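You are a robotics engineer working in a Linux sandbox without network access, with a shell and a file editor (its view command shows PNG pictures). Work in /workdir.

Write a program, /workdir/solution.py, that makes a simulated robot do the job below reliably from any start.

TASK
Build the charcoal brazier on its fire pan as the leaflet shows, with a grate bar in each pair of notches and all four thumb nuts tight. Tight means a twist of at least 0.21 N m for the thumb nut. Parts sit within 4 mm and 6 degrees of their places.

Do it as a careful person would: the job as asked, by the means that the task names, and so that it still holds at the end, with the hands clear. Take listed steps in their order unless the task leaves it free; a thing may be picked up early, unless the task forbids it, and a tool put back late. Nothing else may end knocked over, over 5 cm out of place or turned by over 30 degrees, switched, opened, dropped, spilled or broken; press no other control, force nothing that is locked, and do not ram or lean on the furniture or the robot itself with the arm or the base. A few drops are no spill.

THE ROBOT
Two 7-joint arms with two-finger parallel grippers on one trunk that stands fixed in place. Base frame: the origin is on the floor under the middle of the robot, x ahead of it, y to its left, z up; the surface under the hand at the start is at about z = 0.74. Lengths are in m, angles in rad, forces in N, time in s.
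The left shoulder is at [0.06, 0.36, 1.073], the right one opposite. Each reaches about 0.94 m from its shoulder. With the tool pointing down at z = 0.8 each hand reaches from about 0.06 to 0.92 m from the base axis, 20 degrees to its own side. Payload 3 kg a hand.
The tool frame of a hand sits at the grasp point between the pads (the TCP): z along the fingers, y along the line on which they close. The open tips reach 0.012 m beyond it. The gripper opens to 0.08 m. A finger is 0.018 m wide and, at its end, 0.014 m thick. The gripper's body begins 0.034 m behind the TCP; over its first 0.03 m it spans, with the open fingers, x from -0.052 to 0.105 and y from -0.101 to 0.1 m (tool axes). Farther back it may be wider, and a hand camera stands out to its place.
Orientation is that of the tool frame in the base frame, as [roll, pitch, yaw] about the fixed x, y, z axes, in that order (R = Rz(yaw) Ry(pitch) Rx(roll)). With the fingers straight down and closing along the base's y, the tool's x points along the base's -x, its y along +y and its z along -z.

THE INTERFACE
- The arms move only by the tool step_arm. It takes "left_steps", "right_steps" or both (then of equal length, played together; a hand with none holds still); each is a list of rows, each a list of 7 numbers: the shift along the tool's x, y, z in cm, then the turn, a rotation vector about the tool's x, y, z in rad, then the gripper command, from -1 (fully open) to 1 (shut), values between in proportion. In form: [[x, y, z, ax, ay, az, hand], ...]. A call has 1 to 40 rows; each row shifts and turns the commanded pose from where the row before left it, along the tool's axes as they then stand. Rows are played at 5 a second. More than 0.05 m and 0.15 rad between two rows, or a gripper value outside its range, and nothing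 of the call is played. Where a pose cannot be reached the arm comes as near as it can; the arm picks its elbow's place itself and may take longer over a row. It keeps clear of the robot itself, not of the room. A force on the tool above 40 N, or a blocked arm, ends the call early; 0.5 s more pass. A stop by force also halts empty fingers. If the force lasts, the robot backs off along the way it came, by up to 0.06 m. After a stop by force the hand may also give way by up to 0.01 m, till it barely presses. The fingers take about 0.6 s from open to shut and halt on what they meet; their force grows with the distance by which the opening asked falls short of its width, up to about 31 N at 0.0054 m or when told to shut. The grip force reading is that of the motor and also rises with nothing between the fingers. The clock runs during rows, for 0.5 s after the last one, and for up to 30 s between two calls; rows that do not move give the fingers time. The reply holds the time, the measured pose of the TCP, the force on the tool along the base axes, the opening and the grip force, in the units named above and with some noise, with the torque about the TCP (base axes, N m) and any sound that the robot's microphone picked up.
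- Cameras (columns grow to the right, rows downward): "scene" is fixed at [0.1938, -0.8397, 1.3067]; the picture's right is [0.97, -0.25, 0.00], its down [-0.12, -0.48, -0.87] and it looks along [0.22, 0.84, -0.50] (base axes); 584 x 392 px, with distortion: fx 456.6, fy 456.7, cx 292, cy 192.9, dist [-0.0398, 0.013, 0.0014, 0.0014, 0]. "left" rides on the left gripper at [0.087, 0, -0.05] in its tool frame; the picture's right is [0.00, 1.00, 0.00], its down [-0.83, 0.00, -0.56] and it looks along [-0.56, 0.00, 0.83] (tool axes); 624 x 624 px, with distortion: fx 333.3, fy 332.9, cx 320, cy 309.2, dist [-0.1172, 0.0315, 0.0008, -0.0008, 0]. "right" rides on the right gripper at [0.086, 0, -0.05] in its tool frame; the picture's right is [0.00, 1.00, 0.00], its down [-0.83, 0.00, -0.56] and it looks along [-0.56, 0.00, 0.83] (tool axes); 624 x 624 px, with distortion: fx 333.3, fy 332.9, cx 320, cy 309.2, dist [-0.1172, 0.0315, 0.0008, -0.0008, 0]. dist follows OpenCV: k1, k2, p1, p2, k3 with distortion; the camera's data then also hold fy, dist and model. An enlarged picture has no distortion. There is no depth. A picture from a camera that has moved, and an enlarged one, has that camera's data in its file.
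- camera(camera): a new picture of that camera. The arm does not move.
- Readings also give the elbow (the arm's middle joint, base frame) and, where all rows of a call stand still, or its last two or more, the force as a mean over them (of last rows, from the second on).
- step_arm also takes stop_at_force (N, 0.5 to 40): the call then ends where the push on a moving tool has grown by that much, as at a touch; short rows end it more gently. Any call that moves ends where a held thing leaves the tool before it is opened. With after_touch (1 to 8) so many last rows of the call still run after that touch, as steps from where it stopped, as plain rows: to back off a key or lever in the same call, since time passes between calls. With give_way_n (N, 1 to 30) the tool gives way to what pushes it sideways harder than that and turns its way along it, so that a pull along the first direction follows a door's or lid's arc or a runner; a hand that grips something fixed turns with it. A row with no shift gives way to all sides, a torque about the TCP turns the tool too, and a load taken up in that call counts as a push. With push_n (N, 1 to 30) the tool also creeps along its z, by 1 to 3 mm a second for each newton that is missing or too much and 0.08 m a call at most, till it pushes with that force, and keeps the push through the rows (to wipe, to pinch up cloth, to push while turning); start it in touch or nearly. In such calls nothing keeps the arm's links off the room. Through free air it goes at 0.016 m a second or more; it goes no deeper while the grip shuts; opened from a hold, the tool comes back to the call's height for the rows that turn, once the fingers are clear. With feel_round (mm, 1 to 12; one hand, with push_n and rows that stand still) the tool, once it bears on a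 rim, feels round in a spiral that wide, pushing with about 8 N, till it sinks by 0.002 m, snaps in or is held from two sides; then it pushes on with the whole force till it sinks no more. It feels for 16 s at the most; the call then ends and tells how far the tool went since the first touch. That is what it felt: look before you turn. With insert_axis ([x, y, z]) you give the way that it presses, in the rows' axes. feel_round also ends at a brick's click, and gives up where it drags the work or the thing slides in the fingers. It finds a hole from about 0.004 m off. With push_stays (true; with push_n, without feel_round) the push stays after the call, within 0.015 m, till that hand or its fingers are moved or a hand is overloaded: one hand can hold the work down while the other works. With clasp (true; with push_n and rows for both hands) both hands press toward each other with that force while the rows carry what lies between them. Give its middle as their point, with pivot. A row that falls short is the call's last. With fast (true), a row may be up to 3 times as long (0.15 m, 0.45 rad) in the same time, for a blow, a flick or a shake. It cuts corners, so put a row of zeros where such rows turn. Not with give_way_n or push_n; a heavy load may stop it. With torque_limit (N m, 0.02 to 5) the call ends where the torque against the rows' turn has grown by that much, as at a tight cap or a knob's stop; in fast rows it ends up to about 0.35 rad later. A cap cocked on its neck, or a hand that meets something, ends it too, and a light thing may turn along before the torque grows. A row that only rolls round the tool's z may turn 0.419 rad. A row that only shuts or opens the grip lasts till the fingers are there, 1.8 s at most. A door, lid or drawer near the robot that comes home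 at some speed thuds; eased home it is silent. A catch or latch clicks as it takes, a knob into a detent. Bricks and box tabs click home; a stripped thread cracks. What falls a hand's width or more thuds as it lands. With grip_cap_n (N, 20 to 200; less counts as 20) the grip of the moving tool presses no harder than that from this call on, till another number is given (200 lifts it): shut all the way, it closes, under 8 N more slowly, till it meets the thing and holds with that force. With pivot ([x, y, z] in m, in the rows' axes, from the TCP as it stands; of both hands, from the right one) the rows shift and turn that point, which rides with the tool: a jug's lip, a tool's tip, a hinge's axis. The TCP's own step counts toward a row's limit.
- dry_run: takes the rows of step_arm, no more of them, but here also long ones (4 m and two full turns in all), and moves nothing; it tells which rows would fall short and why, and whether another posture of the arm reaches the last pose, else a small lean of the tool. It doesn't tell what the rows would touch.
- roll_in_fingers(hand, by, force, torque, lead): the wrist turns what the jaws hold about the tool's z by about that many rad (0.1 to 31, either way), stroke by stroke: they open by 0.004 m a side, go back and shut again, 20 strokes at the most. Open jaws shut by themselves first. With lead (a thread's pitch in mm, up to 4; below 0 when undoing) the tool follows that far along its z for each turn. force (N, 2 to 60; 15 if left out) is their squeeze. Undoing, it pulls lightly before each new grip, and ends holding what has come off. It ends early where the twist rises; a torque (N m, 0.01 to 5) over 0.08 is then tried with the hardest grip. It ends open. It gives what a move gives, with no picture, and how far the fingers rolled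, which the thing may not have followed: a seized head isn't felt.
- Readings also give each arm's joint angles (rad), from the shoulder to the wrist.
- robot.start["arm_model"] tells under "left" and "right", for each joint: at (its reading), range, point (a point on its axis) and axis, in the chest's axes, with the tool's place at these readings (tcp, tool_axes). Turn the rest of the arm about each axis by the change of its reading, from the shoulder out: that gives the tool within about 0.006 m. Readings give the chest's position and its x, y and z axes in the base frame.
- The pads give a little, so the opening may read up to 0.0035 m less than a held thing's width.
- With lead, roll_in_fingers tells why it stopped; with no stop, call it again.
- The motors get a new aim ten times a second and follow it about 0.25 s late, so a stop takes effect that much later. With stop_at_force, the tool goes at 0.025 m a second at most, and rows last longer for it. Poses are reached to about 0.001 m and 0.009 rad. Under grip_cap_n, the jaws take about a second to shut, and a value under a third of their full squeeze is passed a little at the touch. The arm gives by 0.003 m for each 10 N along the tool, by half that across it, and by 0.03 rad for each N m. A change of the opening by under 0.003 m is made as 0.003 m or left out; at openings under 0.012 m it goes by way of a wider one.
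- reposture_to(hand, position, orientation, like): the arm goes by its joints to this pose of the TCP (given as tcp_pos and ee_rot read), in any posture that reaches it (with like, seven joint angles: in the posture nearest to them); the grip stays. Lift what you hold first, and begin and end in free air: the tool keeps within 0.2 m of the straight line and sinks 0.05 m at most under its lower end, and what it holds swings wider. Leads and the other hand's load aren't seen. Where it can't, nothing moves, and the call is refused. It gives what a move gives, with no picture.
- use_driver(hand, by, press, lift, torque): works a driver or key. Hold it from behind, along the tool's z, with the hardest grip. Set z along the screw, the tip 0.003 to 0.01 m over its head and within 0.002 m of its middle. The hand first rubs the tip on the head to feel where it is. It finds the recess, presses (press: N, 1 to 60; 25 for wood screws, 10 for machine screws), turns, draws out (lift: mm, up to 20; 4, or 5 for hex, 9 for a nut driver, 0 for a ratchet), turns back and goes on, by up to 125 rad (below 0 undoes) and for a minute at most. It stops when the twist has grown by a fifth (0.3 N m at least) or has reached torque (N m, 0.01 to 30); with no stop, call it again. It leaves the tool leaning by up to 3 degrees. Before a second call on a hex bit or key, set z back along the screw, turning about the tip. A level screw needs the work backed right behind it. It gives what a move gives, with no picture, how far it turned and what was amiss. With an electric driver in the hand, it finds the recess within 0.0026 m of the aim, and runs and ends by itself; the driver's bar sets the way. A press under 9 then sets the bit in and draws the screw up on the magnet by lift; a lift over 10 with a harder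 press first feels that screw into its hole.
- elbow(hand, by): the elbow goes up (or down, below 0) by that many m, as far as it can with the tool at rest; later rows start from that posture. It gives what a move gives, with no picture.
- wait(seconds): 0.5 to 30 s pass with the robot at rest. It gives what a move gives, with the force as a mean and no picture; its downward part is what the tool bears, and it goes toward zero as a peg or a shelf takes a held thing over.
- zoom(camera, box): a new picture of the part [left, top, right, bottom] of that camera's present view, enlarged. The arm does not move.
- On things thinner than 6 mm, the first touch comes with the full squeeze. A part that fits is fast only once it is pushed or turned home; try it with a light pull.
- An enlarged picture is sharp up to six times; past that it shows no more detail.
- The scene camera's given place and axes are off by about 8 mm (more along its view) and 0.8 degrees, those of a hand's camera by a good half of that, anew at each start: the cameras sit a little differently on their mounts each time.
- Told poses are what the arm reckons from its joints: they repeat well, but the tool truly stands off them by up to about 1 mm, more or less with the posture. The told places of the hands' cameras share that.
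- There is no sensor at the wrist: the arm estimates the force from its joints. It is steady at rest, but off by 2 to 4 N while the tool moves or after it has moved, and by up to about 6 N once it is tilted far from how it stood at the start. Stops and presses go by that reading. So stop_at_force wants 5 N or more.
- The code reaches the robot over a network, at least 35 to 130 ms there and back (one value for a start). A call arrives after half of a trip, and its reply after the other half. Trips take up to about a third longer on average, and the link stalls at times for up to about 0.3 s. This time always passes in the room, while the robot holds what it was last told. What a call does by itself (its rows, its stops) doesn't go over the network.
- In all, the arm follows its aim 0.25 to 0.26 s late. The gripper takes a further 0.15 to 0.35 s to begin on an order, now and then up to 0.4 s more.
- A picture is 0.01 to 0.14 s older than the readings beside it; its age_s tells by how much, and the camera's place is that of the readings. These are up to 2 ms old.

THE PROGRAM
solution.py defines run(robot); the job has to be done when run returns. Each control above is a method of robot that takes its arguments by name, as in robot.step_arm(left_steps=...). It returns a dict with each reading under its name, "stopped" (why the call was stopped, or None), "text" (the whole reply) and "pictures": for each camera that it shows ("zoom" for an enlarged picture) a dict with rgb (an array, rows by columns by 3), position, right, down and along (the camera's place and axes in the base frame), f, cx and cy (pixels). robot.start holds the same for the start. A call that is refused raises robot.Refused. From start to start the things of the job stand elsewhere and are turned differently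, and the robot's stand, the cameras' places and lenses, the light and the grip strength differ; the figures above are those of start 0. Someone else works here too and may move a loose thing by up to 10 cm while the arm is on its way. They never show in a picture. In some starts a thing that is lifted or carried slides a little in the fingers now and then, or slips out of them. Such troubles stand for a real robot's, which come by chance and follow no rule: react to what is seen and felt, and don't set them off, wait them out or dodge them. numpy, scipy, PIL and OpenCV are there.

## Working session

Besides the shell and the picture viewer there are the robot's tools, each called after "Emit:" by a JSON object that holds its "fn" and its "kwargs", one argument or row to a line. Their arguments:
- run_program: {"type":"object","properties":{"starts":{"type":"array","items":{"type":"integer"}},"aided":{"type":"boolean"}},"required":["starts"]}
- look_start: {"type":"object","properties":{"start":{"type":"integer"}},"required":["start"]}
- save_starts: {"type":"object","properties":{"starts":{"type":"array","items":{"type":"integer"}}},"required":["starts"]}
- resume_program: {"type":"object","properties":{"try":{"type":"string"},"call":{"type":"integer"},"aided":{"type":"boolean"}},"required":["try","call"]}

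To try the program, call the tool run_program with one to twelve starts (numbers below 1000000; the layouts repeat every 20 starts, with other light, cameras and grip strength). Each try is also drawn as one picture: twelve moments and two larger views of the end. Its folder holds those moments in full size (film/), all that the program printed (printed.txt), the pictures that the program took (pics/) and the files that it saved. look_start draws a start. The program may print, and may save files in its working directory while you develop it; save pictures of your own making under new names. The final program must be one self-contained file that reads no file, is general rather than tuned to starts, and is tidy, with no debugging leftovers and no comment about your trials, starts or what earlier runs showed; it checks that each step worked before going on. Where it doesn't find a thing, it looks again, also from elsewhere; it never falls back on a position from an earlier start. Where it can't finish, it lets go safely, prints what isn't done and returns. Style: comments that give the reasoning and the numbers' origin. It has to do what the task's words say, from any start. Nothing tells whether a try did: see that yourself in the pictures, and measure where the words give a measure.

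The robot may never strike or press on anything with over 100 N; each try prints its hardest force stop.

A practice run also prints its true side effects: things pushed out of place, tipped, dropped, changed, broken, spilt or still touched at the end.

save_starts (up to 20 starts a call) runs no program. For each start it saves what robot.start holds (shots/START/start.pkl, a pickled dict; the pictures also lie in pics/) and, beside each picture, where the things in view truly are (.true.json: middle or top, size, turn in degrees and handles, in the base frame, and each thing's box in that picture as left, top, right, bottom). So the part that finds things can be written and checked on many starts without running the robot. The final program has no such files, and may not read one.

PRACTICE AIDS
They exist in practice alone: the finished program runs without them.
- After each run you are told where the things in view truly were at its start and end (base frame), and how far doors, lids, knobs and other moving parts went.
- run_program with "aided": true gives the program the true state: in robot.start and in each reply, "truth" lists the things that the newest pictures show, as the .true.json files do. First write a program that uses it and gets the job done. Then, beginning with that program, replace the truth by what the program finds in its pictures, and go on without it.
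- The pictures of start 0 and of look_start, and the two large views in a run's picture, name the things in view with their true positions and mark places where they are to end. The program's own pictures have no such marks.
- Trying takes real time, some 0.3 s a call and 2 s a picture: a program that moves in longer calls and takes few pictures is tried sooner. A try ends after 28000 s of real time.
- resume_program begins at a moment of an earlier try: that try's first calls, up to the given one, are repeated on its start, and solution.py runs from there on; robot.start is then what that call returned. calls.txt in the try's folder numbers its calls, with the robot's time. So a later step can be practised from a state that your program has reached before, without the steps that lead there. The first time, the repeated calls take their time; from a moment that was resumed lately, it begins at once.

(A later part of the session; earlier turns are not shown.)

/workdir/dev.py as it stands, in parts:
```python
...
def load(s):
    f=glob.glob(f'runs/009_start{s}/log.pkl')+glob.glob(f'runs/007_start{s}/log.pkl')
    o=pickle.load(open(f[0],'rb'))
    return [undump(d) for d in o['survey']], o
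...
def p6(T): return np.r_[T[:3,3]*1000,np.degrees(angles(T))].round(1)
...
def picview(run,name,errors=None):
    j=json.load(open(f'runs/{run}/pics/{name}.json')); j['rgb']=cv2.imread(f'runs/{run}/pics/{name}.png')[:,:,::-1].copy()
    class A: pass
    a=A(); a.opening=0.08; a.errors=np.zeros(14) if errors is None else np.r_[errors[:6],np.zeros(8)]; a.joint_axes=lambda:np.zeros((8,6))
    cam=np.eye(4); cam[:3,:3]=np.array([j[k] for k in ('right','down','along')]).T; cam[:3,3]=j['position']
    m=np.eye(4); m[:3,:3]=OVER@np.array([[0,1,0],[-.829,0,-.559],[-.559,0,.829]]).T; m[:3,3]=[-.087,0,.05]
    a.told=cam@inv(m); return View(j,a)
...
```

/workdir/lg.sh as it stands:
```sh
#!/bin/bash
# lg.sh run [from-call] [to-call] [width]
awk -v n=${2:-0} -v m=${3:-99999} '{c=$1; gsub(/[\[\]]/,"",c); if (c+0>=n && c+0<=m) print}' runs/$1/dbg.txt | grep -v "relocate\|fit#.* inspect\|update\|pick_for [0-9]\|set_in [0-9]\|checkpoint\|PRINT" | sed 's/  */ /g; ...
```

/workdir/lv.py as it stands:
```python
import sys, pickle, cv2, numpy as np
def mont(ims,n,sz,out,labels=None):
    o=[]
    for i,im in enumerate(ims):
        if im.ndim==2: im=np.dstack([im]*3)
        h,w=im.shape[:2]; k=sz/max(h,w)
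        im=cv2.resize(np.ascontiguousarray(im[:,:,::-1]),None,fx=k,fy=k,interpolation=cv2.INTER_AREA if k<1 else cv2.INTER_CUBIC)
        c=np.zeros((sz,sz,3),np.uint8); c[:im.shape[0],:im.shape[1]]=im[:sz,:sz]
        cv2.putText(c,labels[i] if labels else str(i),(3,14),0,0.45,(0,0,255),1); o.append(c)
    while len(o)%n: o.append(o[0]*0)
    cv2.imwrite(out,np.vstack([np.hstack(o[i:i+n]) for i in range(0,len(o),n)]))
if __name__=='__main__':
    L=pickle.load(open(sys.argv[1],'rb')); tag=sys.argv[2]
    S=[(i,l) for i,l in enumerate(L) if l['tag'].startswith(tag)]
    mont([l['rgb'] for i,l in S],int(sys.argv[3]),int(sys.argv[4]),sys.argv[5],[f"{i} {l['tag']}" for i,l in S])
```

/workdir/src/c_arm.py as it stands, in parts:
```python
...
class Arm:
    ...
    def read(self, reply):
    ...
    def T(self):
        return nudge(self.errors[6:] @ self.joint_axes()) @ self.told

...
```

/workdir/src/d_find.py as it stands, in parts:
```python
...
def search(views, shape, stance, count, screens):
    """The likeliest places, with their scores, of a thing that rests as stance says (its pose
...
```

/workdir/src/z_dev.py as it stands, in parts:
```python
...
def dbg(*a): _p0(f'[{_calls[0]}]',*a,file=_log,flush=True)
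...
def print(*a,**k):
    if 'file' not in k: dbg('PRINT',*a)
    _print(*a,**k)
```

```bash
cd /workdir && grep -n "checkpoint\|TROUBLE" runs/026_start11/dbg.txt | cut -c1-150 | tail -32; N=$(grep "checkpoint 17" runs/026_start11/dbg.txt | tr -d '[]' | cut -d' ' -f1); ./lg.sh 026_start11 $N 9999 300 | grep -v "find_plates" | head -40
```

```text
147:[567] checkpoint 8
163:[617] checkpoint 9
179:[665] checkpoint 10
195:[713] checkpoint 11
225:[786] checkpoint 12
241:[837] checkpoint 13
252:[861] probe TROUBLE the top rail slipped out of the fingers
253:[861] set_in TROUBLE the top rail slipped out of the fingers
260:[908] checkpoint 14
279:[957] checkpoint 15
300:[1007] checkpoint 16
319:[1061] checkpoint 17
347:[1098] take TROUBLE the right arm was stopped: stopped in row 6 (right hand): the force on the tool passed its limit at 89 N (the readings are fro
348:[1098] shunt TROUBLE the right arm was stopped: stopped in row 6 (right hand): the force on the tool passed its limit at 89 N (the readings are fr
349:[1098] pick_for TROUBLE the right arm was stopped: stopped in row 6 (right hand): the force on the tool passed its limit at 89 N (the readings are
383:[1178] take TROUBLE the right arm was stopped: stopped in row 7 (right hand): the force on the tool passed its limit at 40 N (the readings are fro
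384:[1178] shunt TROUBLE the right arm was stopped: stopped in row 7 (right hand): the force on the tool passed its limit at 40 N (the readings are fr
385:[1178] pick_for TROUBLE the right arm was stopped: stopped in row 7 (right hand): the force on the tool passed its limit at 40 N (the readings are
419:[1258] take TROUBLE the right arm was stopped: stopped in row 7 (right hand): the force on the tool passed its limit at 102 N (the readings are fr
420:[1258] shunt TROUBLE the right arm was stopped: stopped in row 7 (right hand): the force on the tool passed its limit at 102 N (the readings are f
421:[1258] pick_for TROUBLE the right arm was stopped: stopped in row 7 (right hand): the force on the tool passed its limit at 102 N (the readings ar
455:[1338] take TROUBLE the right arm was stopped: stopped in row 6 (right hand): the force on the tool passed its limit at 78 N (the readings are fro
456:[1338] shunt TROUBLE the right arm was stopped: stopped in row 6 (right hand): the force on the tool passed its limit at 78 N (the readings are fr
457:[1338] pick_for TROUBLE the right arm was stopped: stopped in row 6 (right hand): the force on the tool passed its limit at 78 N (the readings are
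492:[1420] take TROUBLE the right arm was stopped: stopped in row 1 (right hand): the force on the tool passed its limit at 97 N (the readings are fro
493:[1420] shunt TROUBLE the right arm was stopped: stopped in row 1 (right hand): the force on the tool passed its limit at 97 N (the readings are fr
494:[1420] pick_for TROUBLE the right arm was stopped: stopped in row 1 (right hand): the force on the tool passed its limit at 97 N (the readings are
497:[1423] set_down TROUBLE the right arm was stopped: stopped in row 1 (right hand): the force on the tool passed its limit at 40 N (the readings are
500:[1426] set_down TROUBLE the right arm was stopped: stopped in row 1 (right hand): the force on the tool passed its limit at 40 N (the readings are
537:[1513] take TROUBLE the right arm was stopped: stopped in row 6 (right hand): the force on the tool passed its limit at 137 N (the readings are fr
538:[1513] shunt TROUBLE the right arm was stopped: stopped in row 6 (right hand): the force on the tool passed its limit at 137 N (the readings are f
539:[1513] pick_for TROUBLE the right arm was stopped: stopped in row 6 (right hand): the force on the tool passed its limit at 137 N (the readings ar
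[1064] dry shunt right: row 4, 5 (row 4: the arm would meet the robot's body; short by 0.214 m and 0.105 rad; another posture of the arm reaches th
[1065] dry shunt right: row 8, 9 (row 8: joint 2, 4 at its end; short by 0.017 m and 0.052 rad; another posture of the arm reaches the last pose)
[1066] dry shunt right: row 4, 5 (row 4: the arm would meet the robot's body; short by 0.212 m and 0.227 rad; another posture of the arm reaches th
[1067] dry shunt right: row 7, 8 (row 7: joint 2, 4 at its end; short by 0.017 m and 0.017 rad; another posture of the arm reaches the last pose)
[1068] dry shunt right: row 4, 5 (row 4: the arm would meet the robot's body; short by 0.212 m and 0.367 rad; another posture of the arm reaches th
[1069] dry shunt right: row 7, 8 (row 7: joint 2, 4 at its end; short by 0.017 m and 0.0 rad; another posture of the arm reaches the last pose)
[1070] dry shunt right: row 4, 5 (row 4: the arm would meet the robot's body; short by 0.212 m and 0.489 rad; another posture of the arm reaches th
[1071] dry shunt right: row 7, 8 (row 7: joint 2, 4 at its end; short by 0.017 m and 0.017 rad; another posture of the arm reaches the last pose)
[1072] dry shunt right: row 4, 5 (row 4: the arm would meet the robot's body; short by 0.212 m and 0.611 rad; another posture of the arm reaches th
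[1073] dry shunt right: row 7, 8 (row 7: joint 2, 4 at its end; short by 0.017 m and 0.052 rad; another posture of the arm reaches the last pose)
[1074] dry shunt right: row 4, 5 (row 4: the arm would meet the robot's body; short by 0.212 m and 0.733 rad; another posture of the arm reaches th
[1075] dry shunt right: row 8, 9 (row 8: joint 2, 4 at its end; short by 0.017 m and 0.07 rad; another posture of the arm reaches the last pose)
[1076] dry shunt right: row 4, 5, 6 (row 4: the arm would meet the robot's body; short by 0.049 m and 0.209 rad; another posture of the arm reaches
[1077] dry shunt right: row 8, 9 (row 8: joint 2, 4 at its end; short by 0.017 m and 0.105 rad; another posture of the arm reaches the last pose)
[1078] dry shunt right: row 4, 5, 6 (row 4: joint 2, 4 at its end; short by 0.037 m and 0.157 rad; another posture of the arm reaches the last pose
[1079] dry shunt right: row 9, 10 (row 9: joint 2, 4 at its end; short by 0.017 m and 0.122 rad; another posture of the arm reaches the last pose)
[1080] dry shunt right: row 5, 6, 7 (row 5: joint 2, 4 at its end; short by 0.07 m and 0.367 rad; another posture of the arm reaches the last pose)
[1081] dry shunt right: row 9, 10 (row 9: joint 2, 4 at its end; short by 0.016 m and 0.122 rad; another posture of the arm reaches the last pose)
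[1082] dry shunt right: row 5, 6, 7 (row 5: the arm would meet the robot's body; short by 0.081 m and 0.471 rad; another posture of the arm reaches
[1083] dry shunt right: row 10, 11 (row 10: joint 4, 7 at its end; short by 0.021 m and 0.209 rad; another posture of the arm reaches the last pose
[1084] dry shunt right: row 4, 5 (row 4: the arm would meet the robot's body; short by 0.211 m and 0.157 rad; another posture of the arm reaches th
[1085] dry shunt right: row 8, 9 (row 8: joint 2, 4 at its end; short by 0.017 m and 0.105 rad; another posture of the arm reaches the last pose)
[1086] dry shunt right: row 4, 5 (row 4: the arm would meet the robot's body; short by 0.212 m and 0.017 rad; another posture of the arm reaches th
[1087] dry shunt right: row 8, 9 (row 8: joint 2, 4 at its end; short by 0.017 m and 0.07 rad; another posture of the arm reaches the last pose)
[1098] step_arm right p [0.2632 -0.2342 0.7545] F [1.8, 0.7, 0.0] w 0.0438 | stops so far: 1, the hardest at 89 N the force on the tool passed its limit at 89 N (the readings are from after the stop); the commanded pose is now the measured one
[1098] take TROUBLE the right arm was stopped: the force on the tool passed its limit at 89 N (the readings are from after the stop)
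[1098] shunt TROUBLE the right arm was stopped: the force on the tool passed its limit at 89 N (the readings are from after the stop)
[1098] pick_for TROUBLE the right arm was stopped: the force on the tool passed its limit at 89 N (the readings are from after the stop)
[1107] measure_pan [397.8 59.5 0.5] [0.72, 0.78, 0.77, 0.66] #187
[1143] inspect None
[1144] dry shunt right: row 4, 5 (row 4: joint 2, 4 at its end; short by 0.023 m and 0.262 rad; another posture of the arm reaches the last pose)
[1145] dry shunt right: row 6, 7 (row 6: joint 2, 4 at its end; short by 0.017 m and 0.052 rad; another posture of the arm reaches the last pose)
[1146] dry shunt right: row 4, 5 (row 4: joint 2, 4 at its end; short by 0.022 m and 0.209 rad; another posture of the arm reaches the last pose)
[1147] dry shunt right: row 6, 7 (row 6: joint 2, 4 at its end; short by 0.017 m and 0.017 rad; another posture of the arm reaches the last pose)
[1148] dry shunt right: row 3, 4 (row 3: joint 2, 4 at its end; short by 0.023 m and 0.175 rad; another posture of the arm reaches the last pose)
[1149] dry shunt right: row 6, 7 (row 6: joint 2, 4 at its end; short by 0.017 m and 0.0 rad; another posture of the arm reaches the last pose)
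[1150] dry shunt right: row 3, 4 (row 3: joint 2, 4 at its end; short by 0.023 m and 0.122 rad; another posture of the arm reaches the last pose)
[1151] dry shunt right: row 6, 7 (row 6: joint 2, 4 at its end; short by 0.017 m and 0.017 rad; another posture of the arm reaches the last pose)
[1152] dry shunt right: row 2, 3 (row 2: joint 2, 4 at its end; short by 0.023 m and 0.087 rad; another posture of the arm reaches the last pose)
[1153] dry shunt right: row 6, 7 (row 6: joint 2, 4 at its end; short by 0.017 m and 0.052 rad; another posture of the arm reaches the last pose)
```

View /workdir/runs/026_start11/film.png

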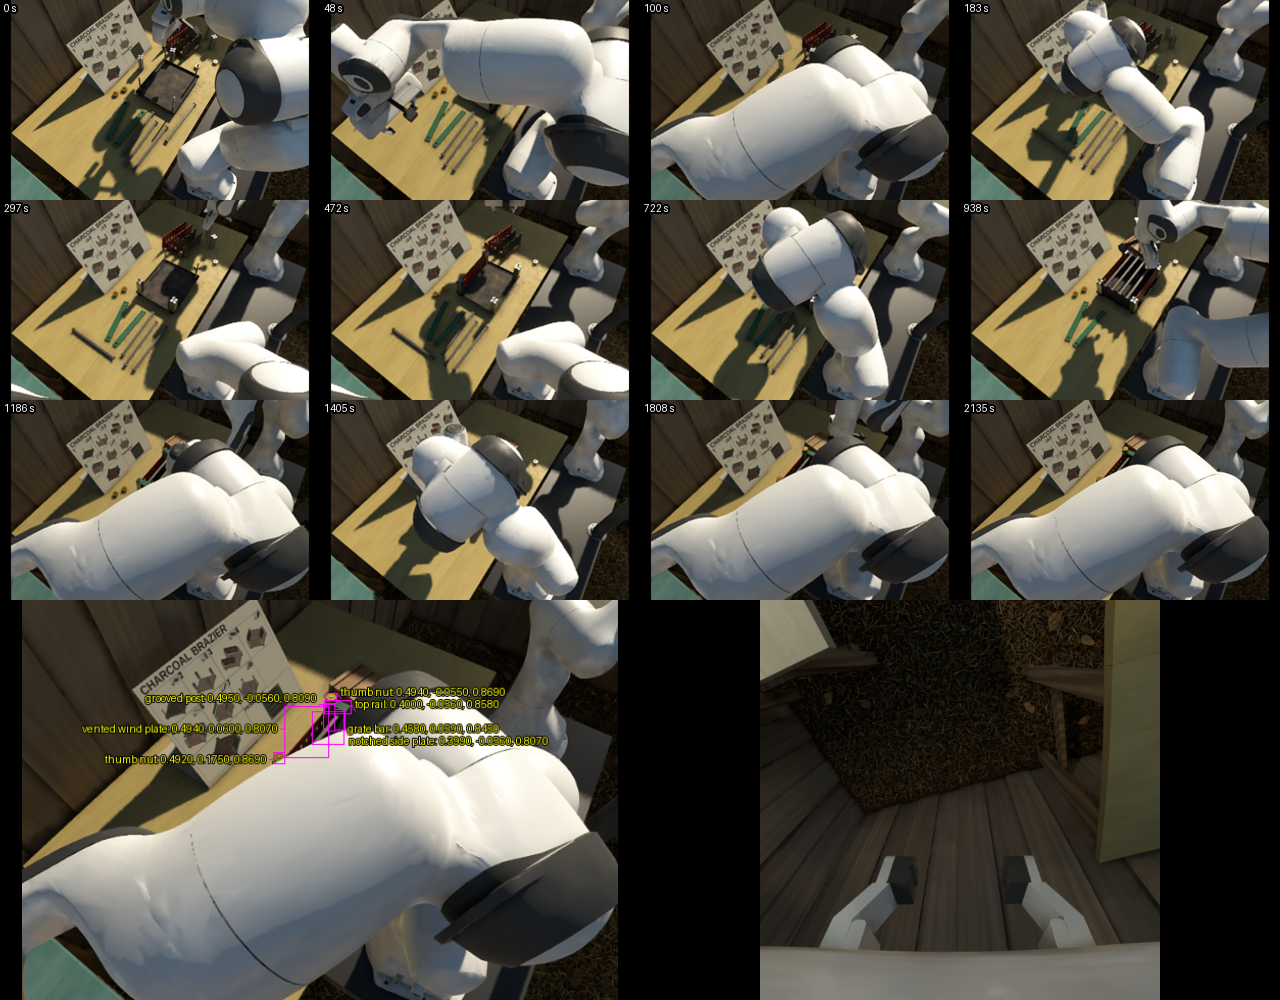

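```bash
cd /workdir && awk '{c=$1; gsub(/[\[\]]/,"",c); if (c+0>=1088 && c+0<=1520) print}' runs/026_start11/dbg.txt | grep -v "  dry\|find_plates\|inspect\|update\|pick_for\|shunt TROUBLE\|PRINT\|take TROUBLE\|measure_pan" | cut -c1-260; sed -n 1088,1100p runs/026_start11/calls.txt; ls runs/026_start11/pics | awk -F_ '$1>=1085 && $1<=1100' | tr '\n' ' '
```

```text
[1093]   fit#182 relocate thumb nut 0.75 [0.6 0.  0.  0.  0.  0. ]
[1096]   fit#183 relocate thumb nut 0.67 [-0.5  0.3  0.   0.   0.   0. ]
[1098]    step_arm right p [ 0.2632 -0.2342  0.7545] F [1.8, 0.7, 0.0] w 0.0438 |  stops so far: 1, the hardest at 89 N stopped in row 6 (right hand): the force on the tool passed its limit at 89 N (the readings are from after the stop); the commanded pose is 
[1173]   fit#190 relocate thumb nut 0.77 [0.2 0.1 0.  0.  0.  0. ]
[1176]   fit#191 relocate thumb nut 0.67 [-0.3  0.2  0.   0.   0.   0. ]
[1178]    step_arm right p [ 0.2622 -0.2344  0.7546] F [0.8, -0.8, 0.3] w 0.0438 |  stops so far: 2, the hardest at 89 N stopped in row 7 (right hand): the force on the tool passed its limit at 40 N (the readings are from after the stop); the commanded pose is
[1253]   fit#198 relocate thumb nut 0.75 [0.6 0.4 0.  0.  0.  0. ]
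[1256]   fit#199 relocate thumb nut 0.67 [-0.3 -0.1  0.   0.   0.   0. ]
[1258]    step_arm right p [ 0.2633 -0.2346  0.7546] F [1.8, 0.6, 1.1] w 0.0438 |  stops so far: 3, the hardest at 102 N stopped in row 7 (right hand): the force on the tool passed its limit at 102 N (the readings are from after the stop); the commanded pose i
[1333]   fit#206 relocate thumb nut 0.76 [0.3 1.  0.  0.  0.  0. ]
[1336]   fit#207 relocate thumb nut 0.67 [-0.2 -0.1  0.   0.   0.   0. ]
[1338]    step_arm right p [ 0.2624 -0.2335  0.7546] F [0.7, 0.2, -0.5] w 0.0438 |  stops so far: 4, the hardest at 102 N stopped in row 6 (right hand): the force on the tool passed its limit at 78 N (the readings are from after the stop); the commanded pose i
[1413]   fit#214 relocate thumb nut 0.77 [ 0.5 -0.1  0.   0.   0.   0. ]
[1416]   fit#215 relocate thumb nut 0.67 [-0.1  0.2  0.   0.   0.   0. ]
[1419]    step_arm right p [ 0.2621 -0.2342  0.7552] F [0.1, 1.0, -0.6] w 0.0274 |  stops so far: 5, the hardest at 102 N stopped in row 2 (right hand): the force on the tool passed its limit at 97 N (the readings are from after the stop); the commanded pose i
[1420]    step_arm right p [ 0.2623 -0.2343  0.7551] F [1.6, 1.1, -0.3] w 0.0274 |  stops so far: 6, the hardest at 102 N stopped in row 1 (right hand): the force on the tool passed its limit at 97 N (the readings are from after the stop); the commanded pose i
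[1423]    step_arm right p [ 0.2623 -0.2344  0.7543] F [-0.8, 2.9, 0.0] w 0.0274 |  stops so far: 7, the hardest at 102 N stopped in row 1 (right hand): the force on the tool passed its limit at 40 N (the readings are from after the stop); the commanded pose i
[1423] set_down TROUBLE the right arm was stopped: stopped in row 1 (right hand): the force on the tool passed its limit at 40 N (the readings are from after the stop)
[1426]    step_arm right p [ 0.2624 -0.2345  0.7544] F [2.0, -0.3, 1.6] w 0.0274 |  stops so far: 8, the hardest at 102 N stopped in row 1 (right hand): the force on the tool passed its limit at 40 N (the readings are from after the stop); the commanded pose i
[1426] set_down TROUBLE the right arm was stopped: stopped in row 1 (right hand): the force on the tool passed its limit at 40 N (the readings are from after the stop)
[1431]    step_arm right p [ 0.2618 -0.2339  0.7548] F [1.3, 1.4, -1.0] w 0.0274 |  stops so far: 9, the hardest at 102 N stopped in row 23 (right hand): the force on the tool passed its limit at 96 N (the readings are from after the stop); the commanded pose 
[1431] lower -0.4 [] [-0.1  0.3 -0.4  0.1  0.5  0. ] [ 1.3  1.4 -1. ] 0s
[1433] set_down [ 262.7 -234.   747.     0.     0.     0. ] 0s
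[1508]   fit#222 relocate thumb nut 0.74 [0.1 0.3 0.  0.  0.  0. ]
[1511]   fit#223 relocate thumb nut 0.64 [-0.  -0.2  0.   0.   0.   0. ]
[1513]    step_arm right p [ 0.2621 -0.2342  0.7546] F [0.5, 1.2, -0.1] w 0.044 |  stops so far: 10, the hardest at 137 N stopped in row 6 (right hand): the force on the tool passed its limit at 137 N (the readings are from after the stop); the commanded pose 
1088 1745.6 s dry_run
1089 1746.1 s dry_run
1090 1746.2 s dry_run
1091 1751.2 s step_arm
1092 1751.2 s camera
1093 1751.2 s zoom
1094 1756.1 s step_arm
1095 1756.2 s camera
1096 1756.2 s zoom
1097 1757.7 s step_arm
1098 1759.5 s step_arm
1099 1764.0 s step_arm
1100 1764.0 s dry_run
1085_zoom.json 1085_zoom.png 1088_left.json 1088_left.png 1089_zoom.json 1089_zoom.png 
```

```bash
cd /workdir && grep -n "passed its limit\|changed by as much" -B8 runs/026_start6/dbg.txt | grep -v "  dry\|PRINT\|pick_for\|shunt TROUBLE" | cut -c1-240; cat > tmp/t3.py <<'E'
import json,glob,numpy as np
from dev import *
for f in sorted(glob.glob('runs/026_start11/pics/*_right.json'),key=lambda f:int(f.split('/')[-1].split('_')[0])):
    v=picview('026_start11',f.split('/')[-1][:-5]); T=v.told_hand
    if np.hypot(T[0,3]-.263,T[1,3]+.234)<0.03: print(f,p6(T))
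E
./py tmp/t3.py | head -5; ./py -c "
import pickle;d=pickle.load(open('shots/11/start.pkl','rb'));print(d['arm_model']['right']['range'])"
```

```text
91-[363] take right vented wind plate [ 522.4 -320.9   81.9] w 0.0025 g 22.9 F [-0.3  0.5 -1.7] q [-2.  -0.4  2.1  2.5  0.6  0.5 -1.8] 1s
92-[366]   true in hand [ 17.9   0.3 -35.5] tilt 0
93-[370] measure_pan [401.8 -41.   -0.3] [0.7, 0.56, 0.77, 0.56] #52 0s
94-[373]   true in hand [ 18.4   0.  -36.1] tilt 0
95-[375]   fit#53 held 0.59 [ 17.7 -37.8] -> [ 20.7  -0.7 -38.4   0.1   0.4   0. ]
96-[375]   fit#54 held 0.63 [ 17.7 -37.8] -> [ 16.7  -0.7 -38.8   0.1   0.8   0. ]
97-[386] probe 1 87.6 [-0.9  4.   5. ] 0s
98-[398] probe 1 86.0 [-1.2  4.2  6.5] 0s
99:[401] probe TROUBLE the right arm was stopped: stopped in row 3 (right hand): the force on the tool changed by as much as was asked
100:[401] set_in TROUBLE the right arm was stopped: stopped in row 3 (right hand): the force on the tool changed by as much as was asked
--
399-[1322]   fit#207 relocate thumb nut 0.81 [0.7 0.7 0.  0.  0.  0. ]
400-[1325]   fit#208 relocate thumb nut 0.73 [-0.3  0.1  0.   0.   0.   0. ]
401:[1327]    step_arm right p [ 0.3089 -0.3643  0.754 ] F [0.1, 0.8, 0.3] w 0.0438 |  stops so far: 1, the hardest at 40 N stopped in row 6 (right hand): the force on the tool passed its limit at 40 N (the readings are from after the stop)
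402:[1327] take TROUBLE the right arm was stopped: stopped in row 6 (right hand): the force on the tool passed its limit at 40 N (the readings are from after the stop)
runs/026_start11/pics/1153_right.json [ 263.8 -234.2  884.2   -0.    17.     0.1]
runs/026_start11/pics/1156_right.json [ 263.6 -234.   788.    -0.1   16.9    0.1]
runs/026_start11/pics/1234_right.json [ 262.8 -235.1  883.9   -0.3   16.9   -0.3]
runs/026_start11/pics/1237_right.json [ 261.7 -233.5  787.4   -0.1   17.2    0.2]
runs/026_start11/pics/1314_right.json [ 263.1 -234.8  882.8    0.    16.9    0. ]
[[-2.86234, 2.86234], [-1.72788, 1.72788], [-2.86234, 2.86234], [0.10472, 3.03687], [-2.86234, 2.86234], [-0.57596, 3.12414], [-3.64774, 2.07694]]
```

```bash
cd /workdir && for s in 0 1 3 4 6 11 13 14; do grep "calibrate" runs/026_start$s/dbg.txt | sed 's/  */ /g; s/\[ /[/g' | cut -d' ' -f3,10-30 | sed "s/^/$s /"; done; for s in 0 1 3 4 6 11 13 14; do echo -n "$s: "; grep -A1 "take .* post\|take .* nut" runs/026_start$s/dbg.txt | grep "take\|true in" | sed 's/  */ /g; s/\[ /[/g' | awk '/take/{a=substr($3,1,1) substr($4,1,1)} /true in/{printf "%s %s  ", a, $7}'; echo; done
```

```text
0 left ] [-1.8 6.4 -3.4 -0.2 -3.6 0.3 0. 0.5 -0.7 0.1 -1.7 1.5 -0.1 -0.5] 4s
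0 right ] [-2.5 2. -7.3 -4. 0.3 -1.9 0. -0.8 -0.1 -0.7 -0.6 0.6 -0.1 1.1] 4s
1 left ] [0.1 -0.6 -11.8 4. -1.3 2.8 0. -0.3 -0.6 1.2 0.1 -1.6 -0.1 0.3] 4s
1 right ] [-3.4 -4.2 -4.5 -11.8 -1.9 5.5 -0. -0.3 -0.1 -0.8 0.7 0.9 0.2 1.1] 4s
3 left ] [2.3 -1.9 6.2 5.9 6.2 -4.3 -0. -0.2 0.7 0.4 -0.5 0.3 0.3 -0.2] 4s
3 right ] [-0.4 3.4 -3.7 -4.9 8. 1.3 -0. 1.3 -1.5 -0.7 1. 0.6 -0.1 0.9] 4s
4 left ] [-2.1 0.3 4.2 2. 3.9 0.2 0. 0.7 0.7 -0.6 0.9 1.3 0.1 -0.3] 3s
4 right ] [1.3 1.3 2.1 -1.1 3.7 -1.7 -0. -0.3 -0.2 -0.2 1.3 -0.4 -0.1 1.2] 4s
6 left ] [3.2 1.8 -6.4 -3.4 3.1 -9.8 0. 0.3 0. 2.4 -0.7 -1.5 0.5 0.5] 4s
6 right ] [-4. -6.3 -12. -6.7 -1.8 0.3 0. -1.1 -2.3 -1.2 1.7 0.9 0.1 1.6] 4s
11 left ] [-0.2 3.6 1.5 -5.1 6.6 -2.6 0. -0.7 -1.1 0.6 1.3 -1. 0.2 -0. ] 4s
11 right ] [2.1 2.8 -9.4 9.3 8.5 4.2 -0. -0.2 1.2 -0.2 -0.9 0.8 0.1 1.7] 4s
13 left ] [-2.5 -2.5 9.8 7.2 -2.6 2.1 -0. -0.1 -0.5 1.4 -0.6 -0.4 -0.1 0.4] 5s
13 right ] [-1.2 0.1 0.7 2. -2.5 -4.1 -0. -1.2 -0.7 0.7 0.7 -1.8 -0.1 0.7] 4s
14 left ] [-6.1 -0.6 -4.6 -0.5 -2.4 -6.7 0. 0.9 -1. 1.4 -0.6 -1.1 0.2 0.3] 4s
14 right ] [2.8 0.4 0.1 1.5 1.9 -0.6 -0. 0.5 0.4 -0.1 -0.9 -0.1 0. 1.9] 4s
0: lp -43.4]  lp -40.7]  rp -38.1]  rp -38.6]  
1: lp -40.4]  lp -39.6]  lp -40.3]  rp -38.4]  
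3: lp -39.8]  rp -39.4]  rp -39.6]  rp -40.  lt -8.5]  lt -7.  
4: lp -40.5]  lp -40.9]  lp -40.4]  rp -39.4]  rp -37.9]  
6: rp -37.2]  rp -37.3]  rp -36.5]  rp -36.9]  lt -7.6]  rt -3.8]  
11: lp -40.4]  rp -38.6]  rp -38.8]  rp -38.1]  rt -4.8]  lt -7.2]  
13: rp -39.7]  rp -38.6]  rp -38.  rp -39.4]  rt -4.9]  rt -5.8]  
14: lp -41.2]  rp -38.7]  rp -37.6]  rp -37.8]  lt -6.3]  rt -5.8]  
```

```bash
cd /workdir && for s in 0 3 13; do echo == $s; grep -n "no longer where" -B5 -A12 runs/026_start$s/dbg.txt | grep -v "  dry\|PRINT\|pick_for\|shunt TROUBLE\|inspect\|find_plates" | sed 's/  */ /g; s/\[ /[/g' | cut -c1-330 | head -14; done; echo; grep "slipped" -B12 -A6 runs/026_start0/dbg.txt | grep -v "  dry\|PRINT\|pick_for\|shunt TROUBLE\|inspect\|find_plates" | sed 's/  */ /g; s/\[ /[/g' | cut -c1-300
```

```text
== 0
168-[617] checkpoint 8
170-[621] fit#92 relocate grate bar 0.81 [0.9 -0.7 0. -0.2 0. 0. ]
171-[623] fit#93 relocate grate bar 0.16 [0.1 -3.2 0. 0.5 0. 0. ]
172:[623] take TROUBLE the grate bar is no longer where it was
174-[632] measure_pan [399.5 59.4 -0. ] [0.73, 0.75, 0.5, 0.44] #97 0s
175-[658] update [('top rai', 513, 368), ('top rai', 442, 330), ('grate b', 290, 394), ('grate b', 393, 362), ('grate b', 371, 401), ('grate b', 229, 397), ('thumb n', 570, 220), ('thumb n', 335, -141), ('thumb n', 640, -122), ('thumb n', 571, 33)] 12s
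== 3
205-[754] set_down [430. 510. 748. -90. 0. 0.] 0s
206-[754] shunt True grate bar [277.1 467. 748. 90. 0. 0. ] 2s
208-[758] fit#122 relocate grate bar 0.81 [-1.8 -1.2 0. 0.2 0. 0. ]
209-[760] fit#123 relocate grate bar 0.07 [2.2 3.4 0. 2.4 0. 0. ]
210:[760] take TROUBLE the grate bar is no longer where it was
212-[769] measure_pan [449.4 61. 0.1] [0.72, 0.68, 0.51, 0.4] #127 0s
213-[795] update [('top rai', 493, 425), ('top rai', 560, 385), ('grate b', 447, 566), ('thumb n', 311, -315), ('thumb n', 606, 91), ('thumb n', 639, 300), ('thumb n', 640, 360)] 11s
218-[809] fit#130 relocate grate bar 0.77 [-0. -0.1 0. -0.1 0. 0. ]
219-[811] fit#131 relocate grate bar 0.78 [-0.2 -0.1 0. -0. 0. 0. ]
220-[815] take left grate bar [447.3 566.4 -90. ] w 0.0097 g 27.5 F [-0.1 0.7 -3.2] q [-2.5 -0.8 2.1 2.4 1.2 0.7 -3. ] 0s
221-[818] true in hand [36.2 -0.5 -6.6] tilt 0
222-[822] measure_pan [449.5 61. 0.1] [0.72, 0.72, 0.6, 0.63] #135 0s
223-[825] true in hand [35.8 0.3 -6.4] tilt 0
== 13
222-[786] set_down [490. 510. 748. 180. 0. 0.] 0s
223-[786] shunt True grate bar [297.6 303.8 748. 93. 0. 0. ] 1s
225-[790] fit#124 relocate grate bar 0.77 [0.4 -0. 0. 0.1 0. 0. ]
226-[792] fit#125 relocate grate bar 0.03 [2.7 3.3 0. 1.9 0. 0. ]
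227:[792] take TROUBLE the grate bar is no longer where it was
229-[801] measure_pan [400.9 11. 0.1] [0.71, 0.62, 0.5, 0.53] #129 0s
230-[827] update [('top rai', 598, 362), ('top rai', 442, 306), ('grate b', 569, 540), ('thumb n', 520, 211), ('thumb n', 581, 106), ('thumb n', 581, -179), ('thumb n', 581, -30)] 12s
235-[841] fit#132 relocate grate bar 0.81 [-0.6 0.4 0. -0.1 0. 0. ]
236-[843] fit#133 relocate grate bar 0.61 [0.6 -0.2 0. 0. 0. 0. ]
237-[847] take left grate bar [568.7 540.4 -0.1] w 0.0097 g 37.2 F [-0.2 -0.9 -1.2] q [-2.2 -1.4 1.8 2.2 1.6 1.2 -1.2] 0s
238-[850] true in hand [33.9 -0.4 -5.2] tilt 0
239-[854] measure_pan [400.8 11. 0.1] [0.59, 0.71, 0.56, 0.6] #137 0s
240-[857] true in hand [34.5 39.6 -58.9] tilt 0

[685] fit#100 relocate grate bar 0.86 [0.5 -0.2 0. 0. 0. 0. ]
[687] fit#101 relocate grate bar 0.88 [-0.2 -0.2 0. -0.1 0. 0. ]
[691] take left grate bar [290.9 394.2 85.2] w 0.0097 g 30.8 F [-2. -1.3 -2.5] q [-2. -0.7 1.8 2.9 1.5 1.2 -0. ] 0s
[693] step_arm left p [0.2902 0.3941 0.9529] F [-1.9, -1.2, -0.2] w 0.0 | heard: thud stopped in row 5 (left hand): the held thing left the tool; the commanded pose is now the measured one
[693] set_down TROUBLE the grate bar slipped out of the fingers
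[703] measure_pan [399.6 59.3 0.1] [0.71, 0.77, 0.5, 0.41] #105 0s
[729] update [('top rai', 512, 369), ('top rai', 442, 330), ('grate b', 392, 362), ('grate b', 290, 395), ('grate b', 228, 396), ('grate b', 370, 401), ('thumb n', 569, 220), ('thumb n', 571, 33), ('thumb n', 334, -141), ('thumb n', 640, -122)] 13s
[739] shunt False grate bar [392.3 362. 748. 90.9 0. 0. ] 0s
```

```bash
cd /workdir && grep "has slid" -B14 -A12 runs/026_start1/dbg.txt | grep -v "  dry\|PRINT\|pick_for\|shunt TROUBLE\|find_plates" | sed 's/  */ /g; s/\[ /[/g' | cut -c1-200 | head -40; echo; ./lg.sh 026_start6 355 500 200 | grep -v "  dry\| dry "; echo; ./lg.sh 026_start11 838 910 200
```

```text
[402] fit#55 inspect vented wind plate 0.88 [0.9 0.2 0.3 0.1 0. 0. ]
[402] fit#56 inspect vented wind plate 0.88 [0.9 0.1 -7.7 0.1 -0. -0. ]
[402] inspect [0.9 0.2 0.3 0.1 0. 0. ] 2s
[403] checkpoint 5
[412] fit#57 relocate vented wind plate 0.86 [0.4 -0.2 0. -0.2 0. 0. ]
[415] fit#58 relocate vented wind plate 0.69 [0. -0.5 0. 0.2 0. 0. ]
[417] fit#59 relocate vented wind plate 0.69 [0. -0.1 0. -0.4 0. 0. ]
[421] take right vented wind plate [557.2 -217.5 90.1] w 0.0018 g 21.8 F [0.6 -0.6 -0.4] q [-0.1 0.3 0.3 2.3 -0.2 0.5 -1.2] 1s
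[424] true in hand [18.2 0.1 -50.5] tilt 0
[428] measure_pan [450.3 110.6 0. ] [0.74, 0.67, 0.67, 0.61] #63 0s
[431] true in hand [18.1 0.2 -50.5] tilt 0
[433] fit#64 held 0.55 [18.2 -37.8] -> [15.8 -1.9 -35.9 0.1 2.4 0. ]
[433] fit#65 held 0.80 [18.2 -37.8] -> [18.9 -0.4 -53.5 -0. -0.5 0. ]
[433] set_in TROUBLE the vented wind plate has slid in the fingers
[447] probe 1 14.2 [1.1 0.4 5.2] 0s
[459] probe 1 14.3 [0.8 -0.4 5.5] 0s
[471] probe -1 14.4 [-0.1 -1.4 5.1] 0s
[483] probe -1 14.3 [0.7 -1.5 4.7] 0s
[487] probe TROUBLE the right arm was stopped: stopped in row 3 (right hand): the force on the tool changed by as much as was asked
[487] set_down TROUBLE the right arm was stopped: stopped in row 3 (right hand): the force on the tool changed by as much as was asked
[502] probe -1 14.1 [-0.8 -0.5 7.3] 0s
[514] probe 1 13.8 [0.6 0. 4.4] 0s
[526] probe 1 14.1 [0.6 0.5 4.6] 0s
[530] probe TROUBLE the right arm was stopped: stopped in row 3 (right hand): the force on the tool changed by as much as was asked
[530] set_down TROUBLE the right arm was stopped: stopped in row 3 (right hand): the force on the tool changed by as much as was asked

[363] take right vented wind plate [522.4 -320.9 81.9] w 0.0025 g 22.9 F [-0.3 0.5 -1.7]
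[366] true in hand [17.9 0.3 -35.5] tilt 0
[370] measure_pan [401.8 -41. -0.3] [0.7, 0.56, 0.77, 0.56] #52
[373] true in hand [18.4 0. -36.1] tilt 0
[375] fit#53 held 0.59 [17.7 -37.8] -> [20.7 -0.7 -38.4 0.1 0.4 0. ]
[375] fit#54 held 0.63 [17.7 -37.8] -> [16.7 -0.7 -38.8 0.1 0.8 0. ]
[386] probe 1 87.6 [-0.9 4. 5. ]
[398] probe 1 86.0 [-1.2 4.2 6.5]
[401] probe TROUBLE the right arm was stopped: FORCE
[401] set_in TROUBLE the right arm was stopped: FORCE
[420] probe 0 4.8 [-1.2 -1.2 -0.6]
[421] lower 0.0 [] [-0.2 -0.3 0. 0.1 -0.5 -0. ] [-0.2 -1.2 0.9]
[423] set_down [522.4 -320.9 791. 81.9 0. 0. ]
[432] measure_pan [401.7 -41. -0.3] [0.75, 0.68, 0.64, 0.58] #58
[458] fit#59 find_plates rack 0.53 [0.1 0.1 0. -0. 0. 0. ]
[468] inspect [0.7 -0.1 0.1 -0.3 0. 0. ]
[476] inspect [0.7 -0.5 0.2 -0.4 0. 0. ]
[484] inspect [0.3 -0.5 0.5 0. 0. 0. ]
[492] inspect [0.1 0.6 0. 0.1 0. 0. ]
[500] inspect None

[847] take left top rail [426. 358.6 -92.3] w 0.0258 g 30.5 F [0.6 0.6 -4.1]
[850] true in hand [13.8 -0.4 -10.7] tilt 1
[854] measure_pan [399.1 58.8 0.1] [0.66, 0.62, 0.62, 0.59] #145
[857] true in hand [13.7 -0.5 -14.4] tilt 3
[859] fit#146 held 0.53 [13.9 -10.7] -> [13.5 -0.6 -15.2 0. 2.6 -0. ]
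[859] fit#147 held 0.80 [13.9 -10.7] -> [13.1 -0.6 -15.2 0.1 3.2 -0. ]
[861] step_arm left p [0.3853 0.174 0.9123] F [0.3, 0.9, 0.8] w 0.0 | the held thing left the tool; the commanded pose is now the measured one
[861] probe TROUBLE the top rail slipped out of the fingers
[861] set_in TROUBLE the top rail slipped out of the fingers
[871] measure_pan [399.3 58.7 0.1] [0.67, 0.64, 0.59, 0.62] #151
[907] inspect [0.4 0.2 -0. -0.1 -0.3 0. ]
```

```bash
cd /workdir && cat > tmp/st.py <<'E'
import re,sys,glob,numpy as np
num=lambda s:[float(x) for x in re.findall(r'-?\d+\.?\d*',s)]
out={}
for f in sorted(glob.glob(f'runs/{sys.argv[1]}_start*/dbg.txt')):
    L=open(f).read().split('\n'); s=f.split('start')[1].split('/')[0]
    for i,l in enumerate(L):
        m=re.search(r'take (left|right) ([a-z ]+) \[',l)
        if m: arm,name=m[1][0],m[2].split()[-1]; tr=None
        if 'true in hand' in l and (tr is None or abs(num(l.split('hand')[1])[1])<5): tr=num(l.split('hand')[1])
        if ' held ' in l and 'fit#' in l and ' held ' in L[i+1] and 'fit#' in L[i+1]:
            a,b=num(l.split('held')[1]),num(L[i+1].split('held')[1])
            nx=[x for x in L[i+2:i+9] if 'probe' in x or 'lower' in x]
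            res=' '.join(re.sub(r'\[\d+\] ','',x).split('[')[0].replace('probe','p').replace('lower','l').strip() for x in nx[:3])[:40]
            out.setdefault(name,[]).append(f"{s:>2}{arm} true {tr[:3] if tr else None} prior-x {a[1]-tr[0]:+.1f} | n {a[0]:.2f} x{a[3]-a[1]:+.1f} y{a[4]:+.1f} z{a[5]-a[2]:+.1f} p{a[7]:+.1f} | w {b[0]:.2f} x{b[3]-b[1]:+.1f} z{b[5]-b[2]:+.1f} p{b[7]:+.1f} | {res}")
for k in sys.argv[2:]:
    print(k); print('\n'.join(out[k]))
E
python3 tmp/st.py 026 plate; grep -B3 -A3 "passed its limit" runs/026_start6/dbg.txt | cut -c1-120
```

```text
[1316]   dry shunt right: row 7, 8 (row 7: joint 2, 4 at its end; short by 0.005 m and 0.017 rad; another posture of the
[1322]   fit#207 relocate thumb nut 0.81 [0.7 0.7 0.  0.  0.  0. ]
[1325]   fit#208 relocate thumb nut 0.73 [-0.3  0.1  0.   0.   0.   0. ]
[1327]    step_arm right p [ 0.3089 -0.3643  0.754 ] F [0.1, 0.8, 0.3] w 0.0438 |  stops so far: 1, the hardest at 40 N 
[1327] take TROUBLE the right arm was stopped: stopped in row 6 (right hand): the force on the tool passed its limit at 
[1327] shunt TROUBLE the right arm was stopped: stopped in row 6 (right hand): the force on the tool passed its limit at
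[1327] pick_for TROUBLE the right arm was stopped: stopped in row 6 (right hand): the force on the tool passed its limit
[1327] PRINT Setback: the right arm was stopped: stopped in row 6 (right hand): the force on the tool passed its limit a
[1336] measure_pan [400.8 -41.1  -0.2] [0.7, 0.8, 0.8, 0.68] #212 0s
[1362] update [('thumb n', 309, -366)] 3s
[1372]   fit#213 inspect thumb nut 0.16 [-2.6 -2.6 -2.8  0.   0.   0. ]Traceback (most recent call last):
  File "/workdir/tmp/st.py", line 14, in <module>
    out.setdefault(name,[]).append(f"{s:>2}{arm} true {tr[:3] if tr else None} prior-x {a[1]-tr[0]:+.1f} | n {a[0]:.2f} x{a[3]-a[1]:+.1f} y{a[4]:+.1f} z{a[5]-a[2]:+.1f} p{a[7]:+.1f} | w {b[0]:.2f} x{b[3]-b[1]:+.1f} z{b[5]-b[2]:+.1f} p{b[7]:+.1f} | {res}")
                                                                                             ~~^^^
TypeError: 'NoneType' object is not subscriptable
```

```bash
cd /workdir && sed -i "s/            nx=\[x for x/            tr=tr or [np.nan]*3\n            nx=[x for x/" tmp/st.py && python3 tmp/st.py 026 plate
```

```text
plate
 0r true [19.0, 0.0, -37.1] prior-x -0.9 | n 0.76 x-0.6 y+0.7 z+0.3 p+0.8 | w 0.71 x+4.2 z+10.9 p-7.5 | p 0 74.8 l 0.1
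 0r true [18.6, 0.2, -36.7] prior-x -0.5 | n 0.77 x+1.0 y+0.3 z+2.2 p-1.8 | w 0.73 x+4.3 z+10.3 p-7.9 | p 0 74.9 l 0.4
 0r true [-1.1, 0.3, -37.3] prior-x -1.0 | n 0.74 x+0.8 y+0.5 z-0.4 p+0.2 | w 0.69 x-2.9 z-6.1 p+5.1 | p 0 75.6 l 0.5
 0r true [-2.1, -0.1, -37.5] prior-x +0.0 | n 0.77 x-0.3 y-0.4 z-0.2 p-0.1 | w 0.77 x-0.2 z-0.2 p-0.2 | p 0 74.6 l 0.2
 1r true [16.5, 0.1, -36.2] prior-x +0.4 | n 0.71 x-1.2 y-0.5 z-0.6 p+1.5 | w 0.71 x-0.8 z-0.1 p+1.0 | p 0 75.3 l -0.1
 1r true [18.1, 0.2, -50.5] prior-x +0.1 | n 0.55 x-2.4 y-1.9 z+1.9 p+2.4 | w 0.80 x+0.7 z-15.7 p-0.5 | p 1 14.2 p 1 14.3 p -1 14.4
11r true [19.2, 0.8, -37.4] prior-x -0.8 | n 0.75 x+0.4 y+1.1 z+0.3 p-0.1 | w 0.75 x+0.4 z+0.3 p-0.1 | p 0 75.1 l -0.1
11r true [17.5, -0.1, -36.1] prior-x +0.4 | n 0.75 x+0.2 y+0.7 z+0.4 p+0.2 | w 0.75 x+0.1 z+0.2 p+0.3 | p 0 74.8 l -0.2
11r true [-1.5, 0.3, -37.3] prior-x +0.0 | n 0.73 x-0.6 y-0.3 z-2.3 p+1.8 | w 0.73 x-0.5 z-2.2 p+1.8 | p 0 75.1 l 0.2
11r true [-2.4, 0.3, -35.6] prior-x +0.5 | n 0.70 x-0.8 y+0.4 z-0.2 p-0.0 | w 0.70 x-0.9 z-0.4 p+0.2 | p 0 75.0 l -0.4
13r true [16.9, 0.1, -37.0] prior-x +0.5 | n 0.79 x+0.2 y-0.4 z+2.1 p-0.7 | w 0.79 x+0.2 z+2.1 p-0.7 | p 0 75.4 l -0.1
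13l true [19.2, -0.1, -38.0] prior-x -0.4 | n 0.78 x+0.7 y+0.3 z+1.2 p-0.7 | w 0.60 x+0.5 z-0.3 p+3.9 | p 0 75.3 l -0.1
13l true [-1.1, -0.3, -38.7] prior-x -1.0 | n 0.87 x+2.4 y-0.2 z+1.5 p-0.8 | w 0.79 x-1.9 z-5.5 p+5.2 | p 0 75.3 l 0.2
13r true [-1.4, 0.2, -37.0] prior-x -1.1 | n 0.67 x+1.2 y-0.4 z+0.7 p-0.1 | w 0.67 x+0.5 z-0.4 p+1.0 | p 0 75.2 l 0.5
14r true [20.7, 0.7, -36.4] prior-x -1.7 | n 0.69 x-0.4 y+0.2 z-0.7 p+0.3 | w 0.69 x-0.4 z-0.8 p+0.4 | p 0 75.0 l 0.7
14r true [19.5, 0.4, -36.3] prior-x -1.2 | n 0.76 x+0.0 y+0.4 z+0.5 p-0.4 | w 0.76 x+0.2 z+1.0 p-0.7 | p 0 75.4 l 0.1
14r true [-0.4, 0.2, -35.8] prior-x -1.9 | n 0.78 x+1.6 y+1.4 z+1.1 p-0.6 | w 0.72 x-0.7 z-3.4 p+2.7 | p 0 75.1 l 0.0
14r true [-1.3, -0.2, -36.5] prior-x -0.8 | n 0.77 x+0.0 y-0.5 z-0.9 p+1.1 | w 0.77 x-0.1 z-1.0 p+1.2 | p 0 75.1 l 0.0
 3r true [16.9, 0.3, -37.1] prior-x +1.2 | n 0.76 x+0.3 y-0.4 z+1.0 p+0.1 | w 0.75 x-1.2 z-1.5 p+2.3 | p 0 75.1 l -0.3
 3r true [17.7, -0.3, -37.9] prior-x +0.9 | n 0.78 x+1.7 y-0.4 z+1.9 p-1.6 | w 0.77 x-0.5 z-2.7 p+1.8 | p 0 75.0 l 0.1
 3r true [-2.7, 0.5, -37.8] prior-x +1.0 | n 0.78 x-0.8 y+0.2 z+0.5 p-1.0 | w 0.77 x-4.8 z-6.3 p+4.5 | p 0 75.3 l 0.2
 3r true [-2.0, -0.2, -38.1] prior-x +0.1 | n 0.77 x+0.5 y+1.0 z+0.1 p-0.6 | w 0.75 x-2.4 z-4.5 p+3.5 | p 0 74.7 l 0.6
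 4r true [18.0, -0.5, -36.1] prior-x +0.3 | n 0.81 x+0.7 y+0.2 z+1.0 p-0.3 | w 0.76 x-4.2 z-8.5 p+6.2 | p 0 75.3 l -0.1
 4r true [17.6, -0.5, -36.6] prior-x +0.7 | n 0.87 x-0.1 y-0.1 z-0.7 p+0.5 | w 0.87 x-0.7 z-2.0 p+1.4 | p 0 75.2 l 0.3
 4r true [-3.9, -0.3, -37.3] prior-x +1.3 | n 0.65 x-1.0 y-1.0 z+1.2 p+0.5 | w 0.65 x-1.0 z+1.2 p+0.5 | p 0 75.0 l -0.2
 4r true [-2.7, -0.4, -37.1] prior-x +1.0 | n 0.80 x+0.2 y-1.3 z+1.3 p-1.4 | w 0.79 x+0.6 z+2.1 p-2.0 | p 0 74.9 l 0.1
 6r true [18.4, 0.0, -36.1] prior-x -0.7 | n 0.59 x+3.0 y-0.7 z-0.6 p+0.4 | w 0.63 x-1.0 z-1.0 p+0.8 | p 1 87.6 p 1 86.0 p TROUBLE the right ar
 6r true [18.5, -0.0, -36.0] prior-x -0.3 | n 0.62 x+0.2 y-0.6 z+0.9 p-0.1 | w 0.58 x+6.7 z+5.5 p-3.6 | p 0 74.8 l 0.2
 6r true [19.1, 0.2, -35.1] prior-x -0.9 | n 0.64 x-0.2 y-1.1 z+1.1 p+0.0 | w 0.64 x-0.8 z+0.4 p+0.7 | p 0 75.0 l 0.1
 6r true [-0.8, -0.8, -35.5] prior-x -0.9 | n 0.64 x+0.1 y+0.2 z+2.3 p-1.4 | w 0.66 x+1.2 z+4.1 p-2.9 | p -1 77.0 p 1 86.2 p 0 75.3
 6r true [-1.5, 1.8, -36.1] prior-x -0.5 | n 0.72 x-0.3 y-0.1 z-2.1 p+1.4 | w 0.72 x-0.3 z-2.1 p+1.4 | p 0 74.9 l 0.3
```

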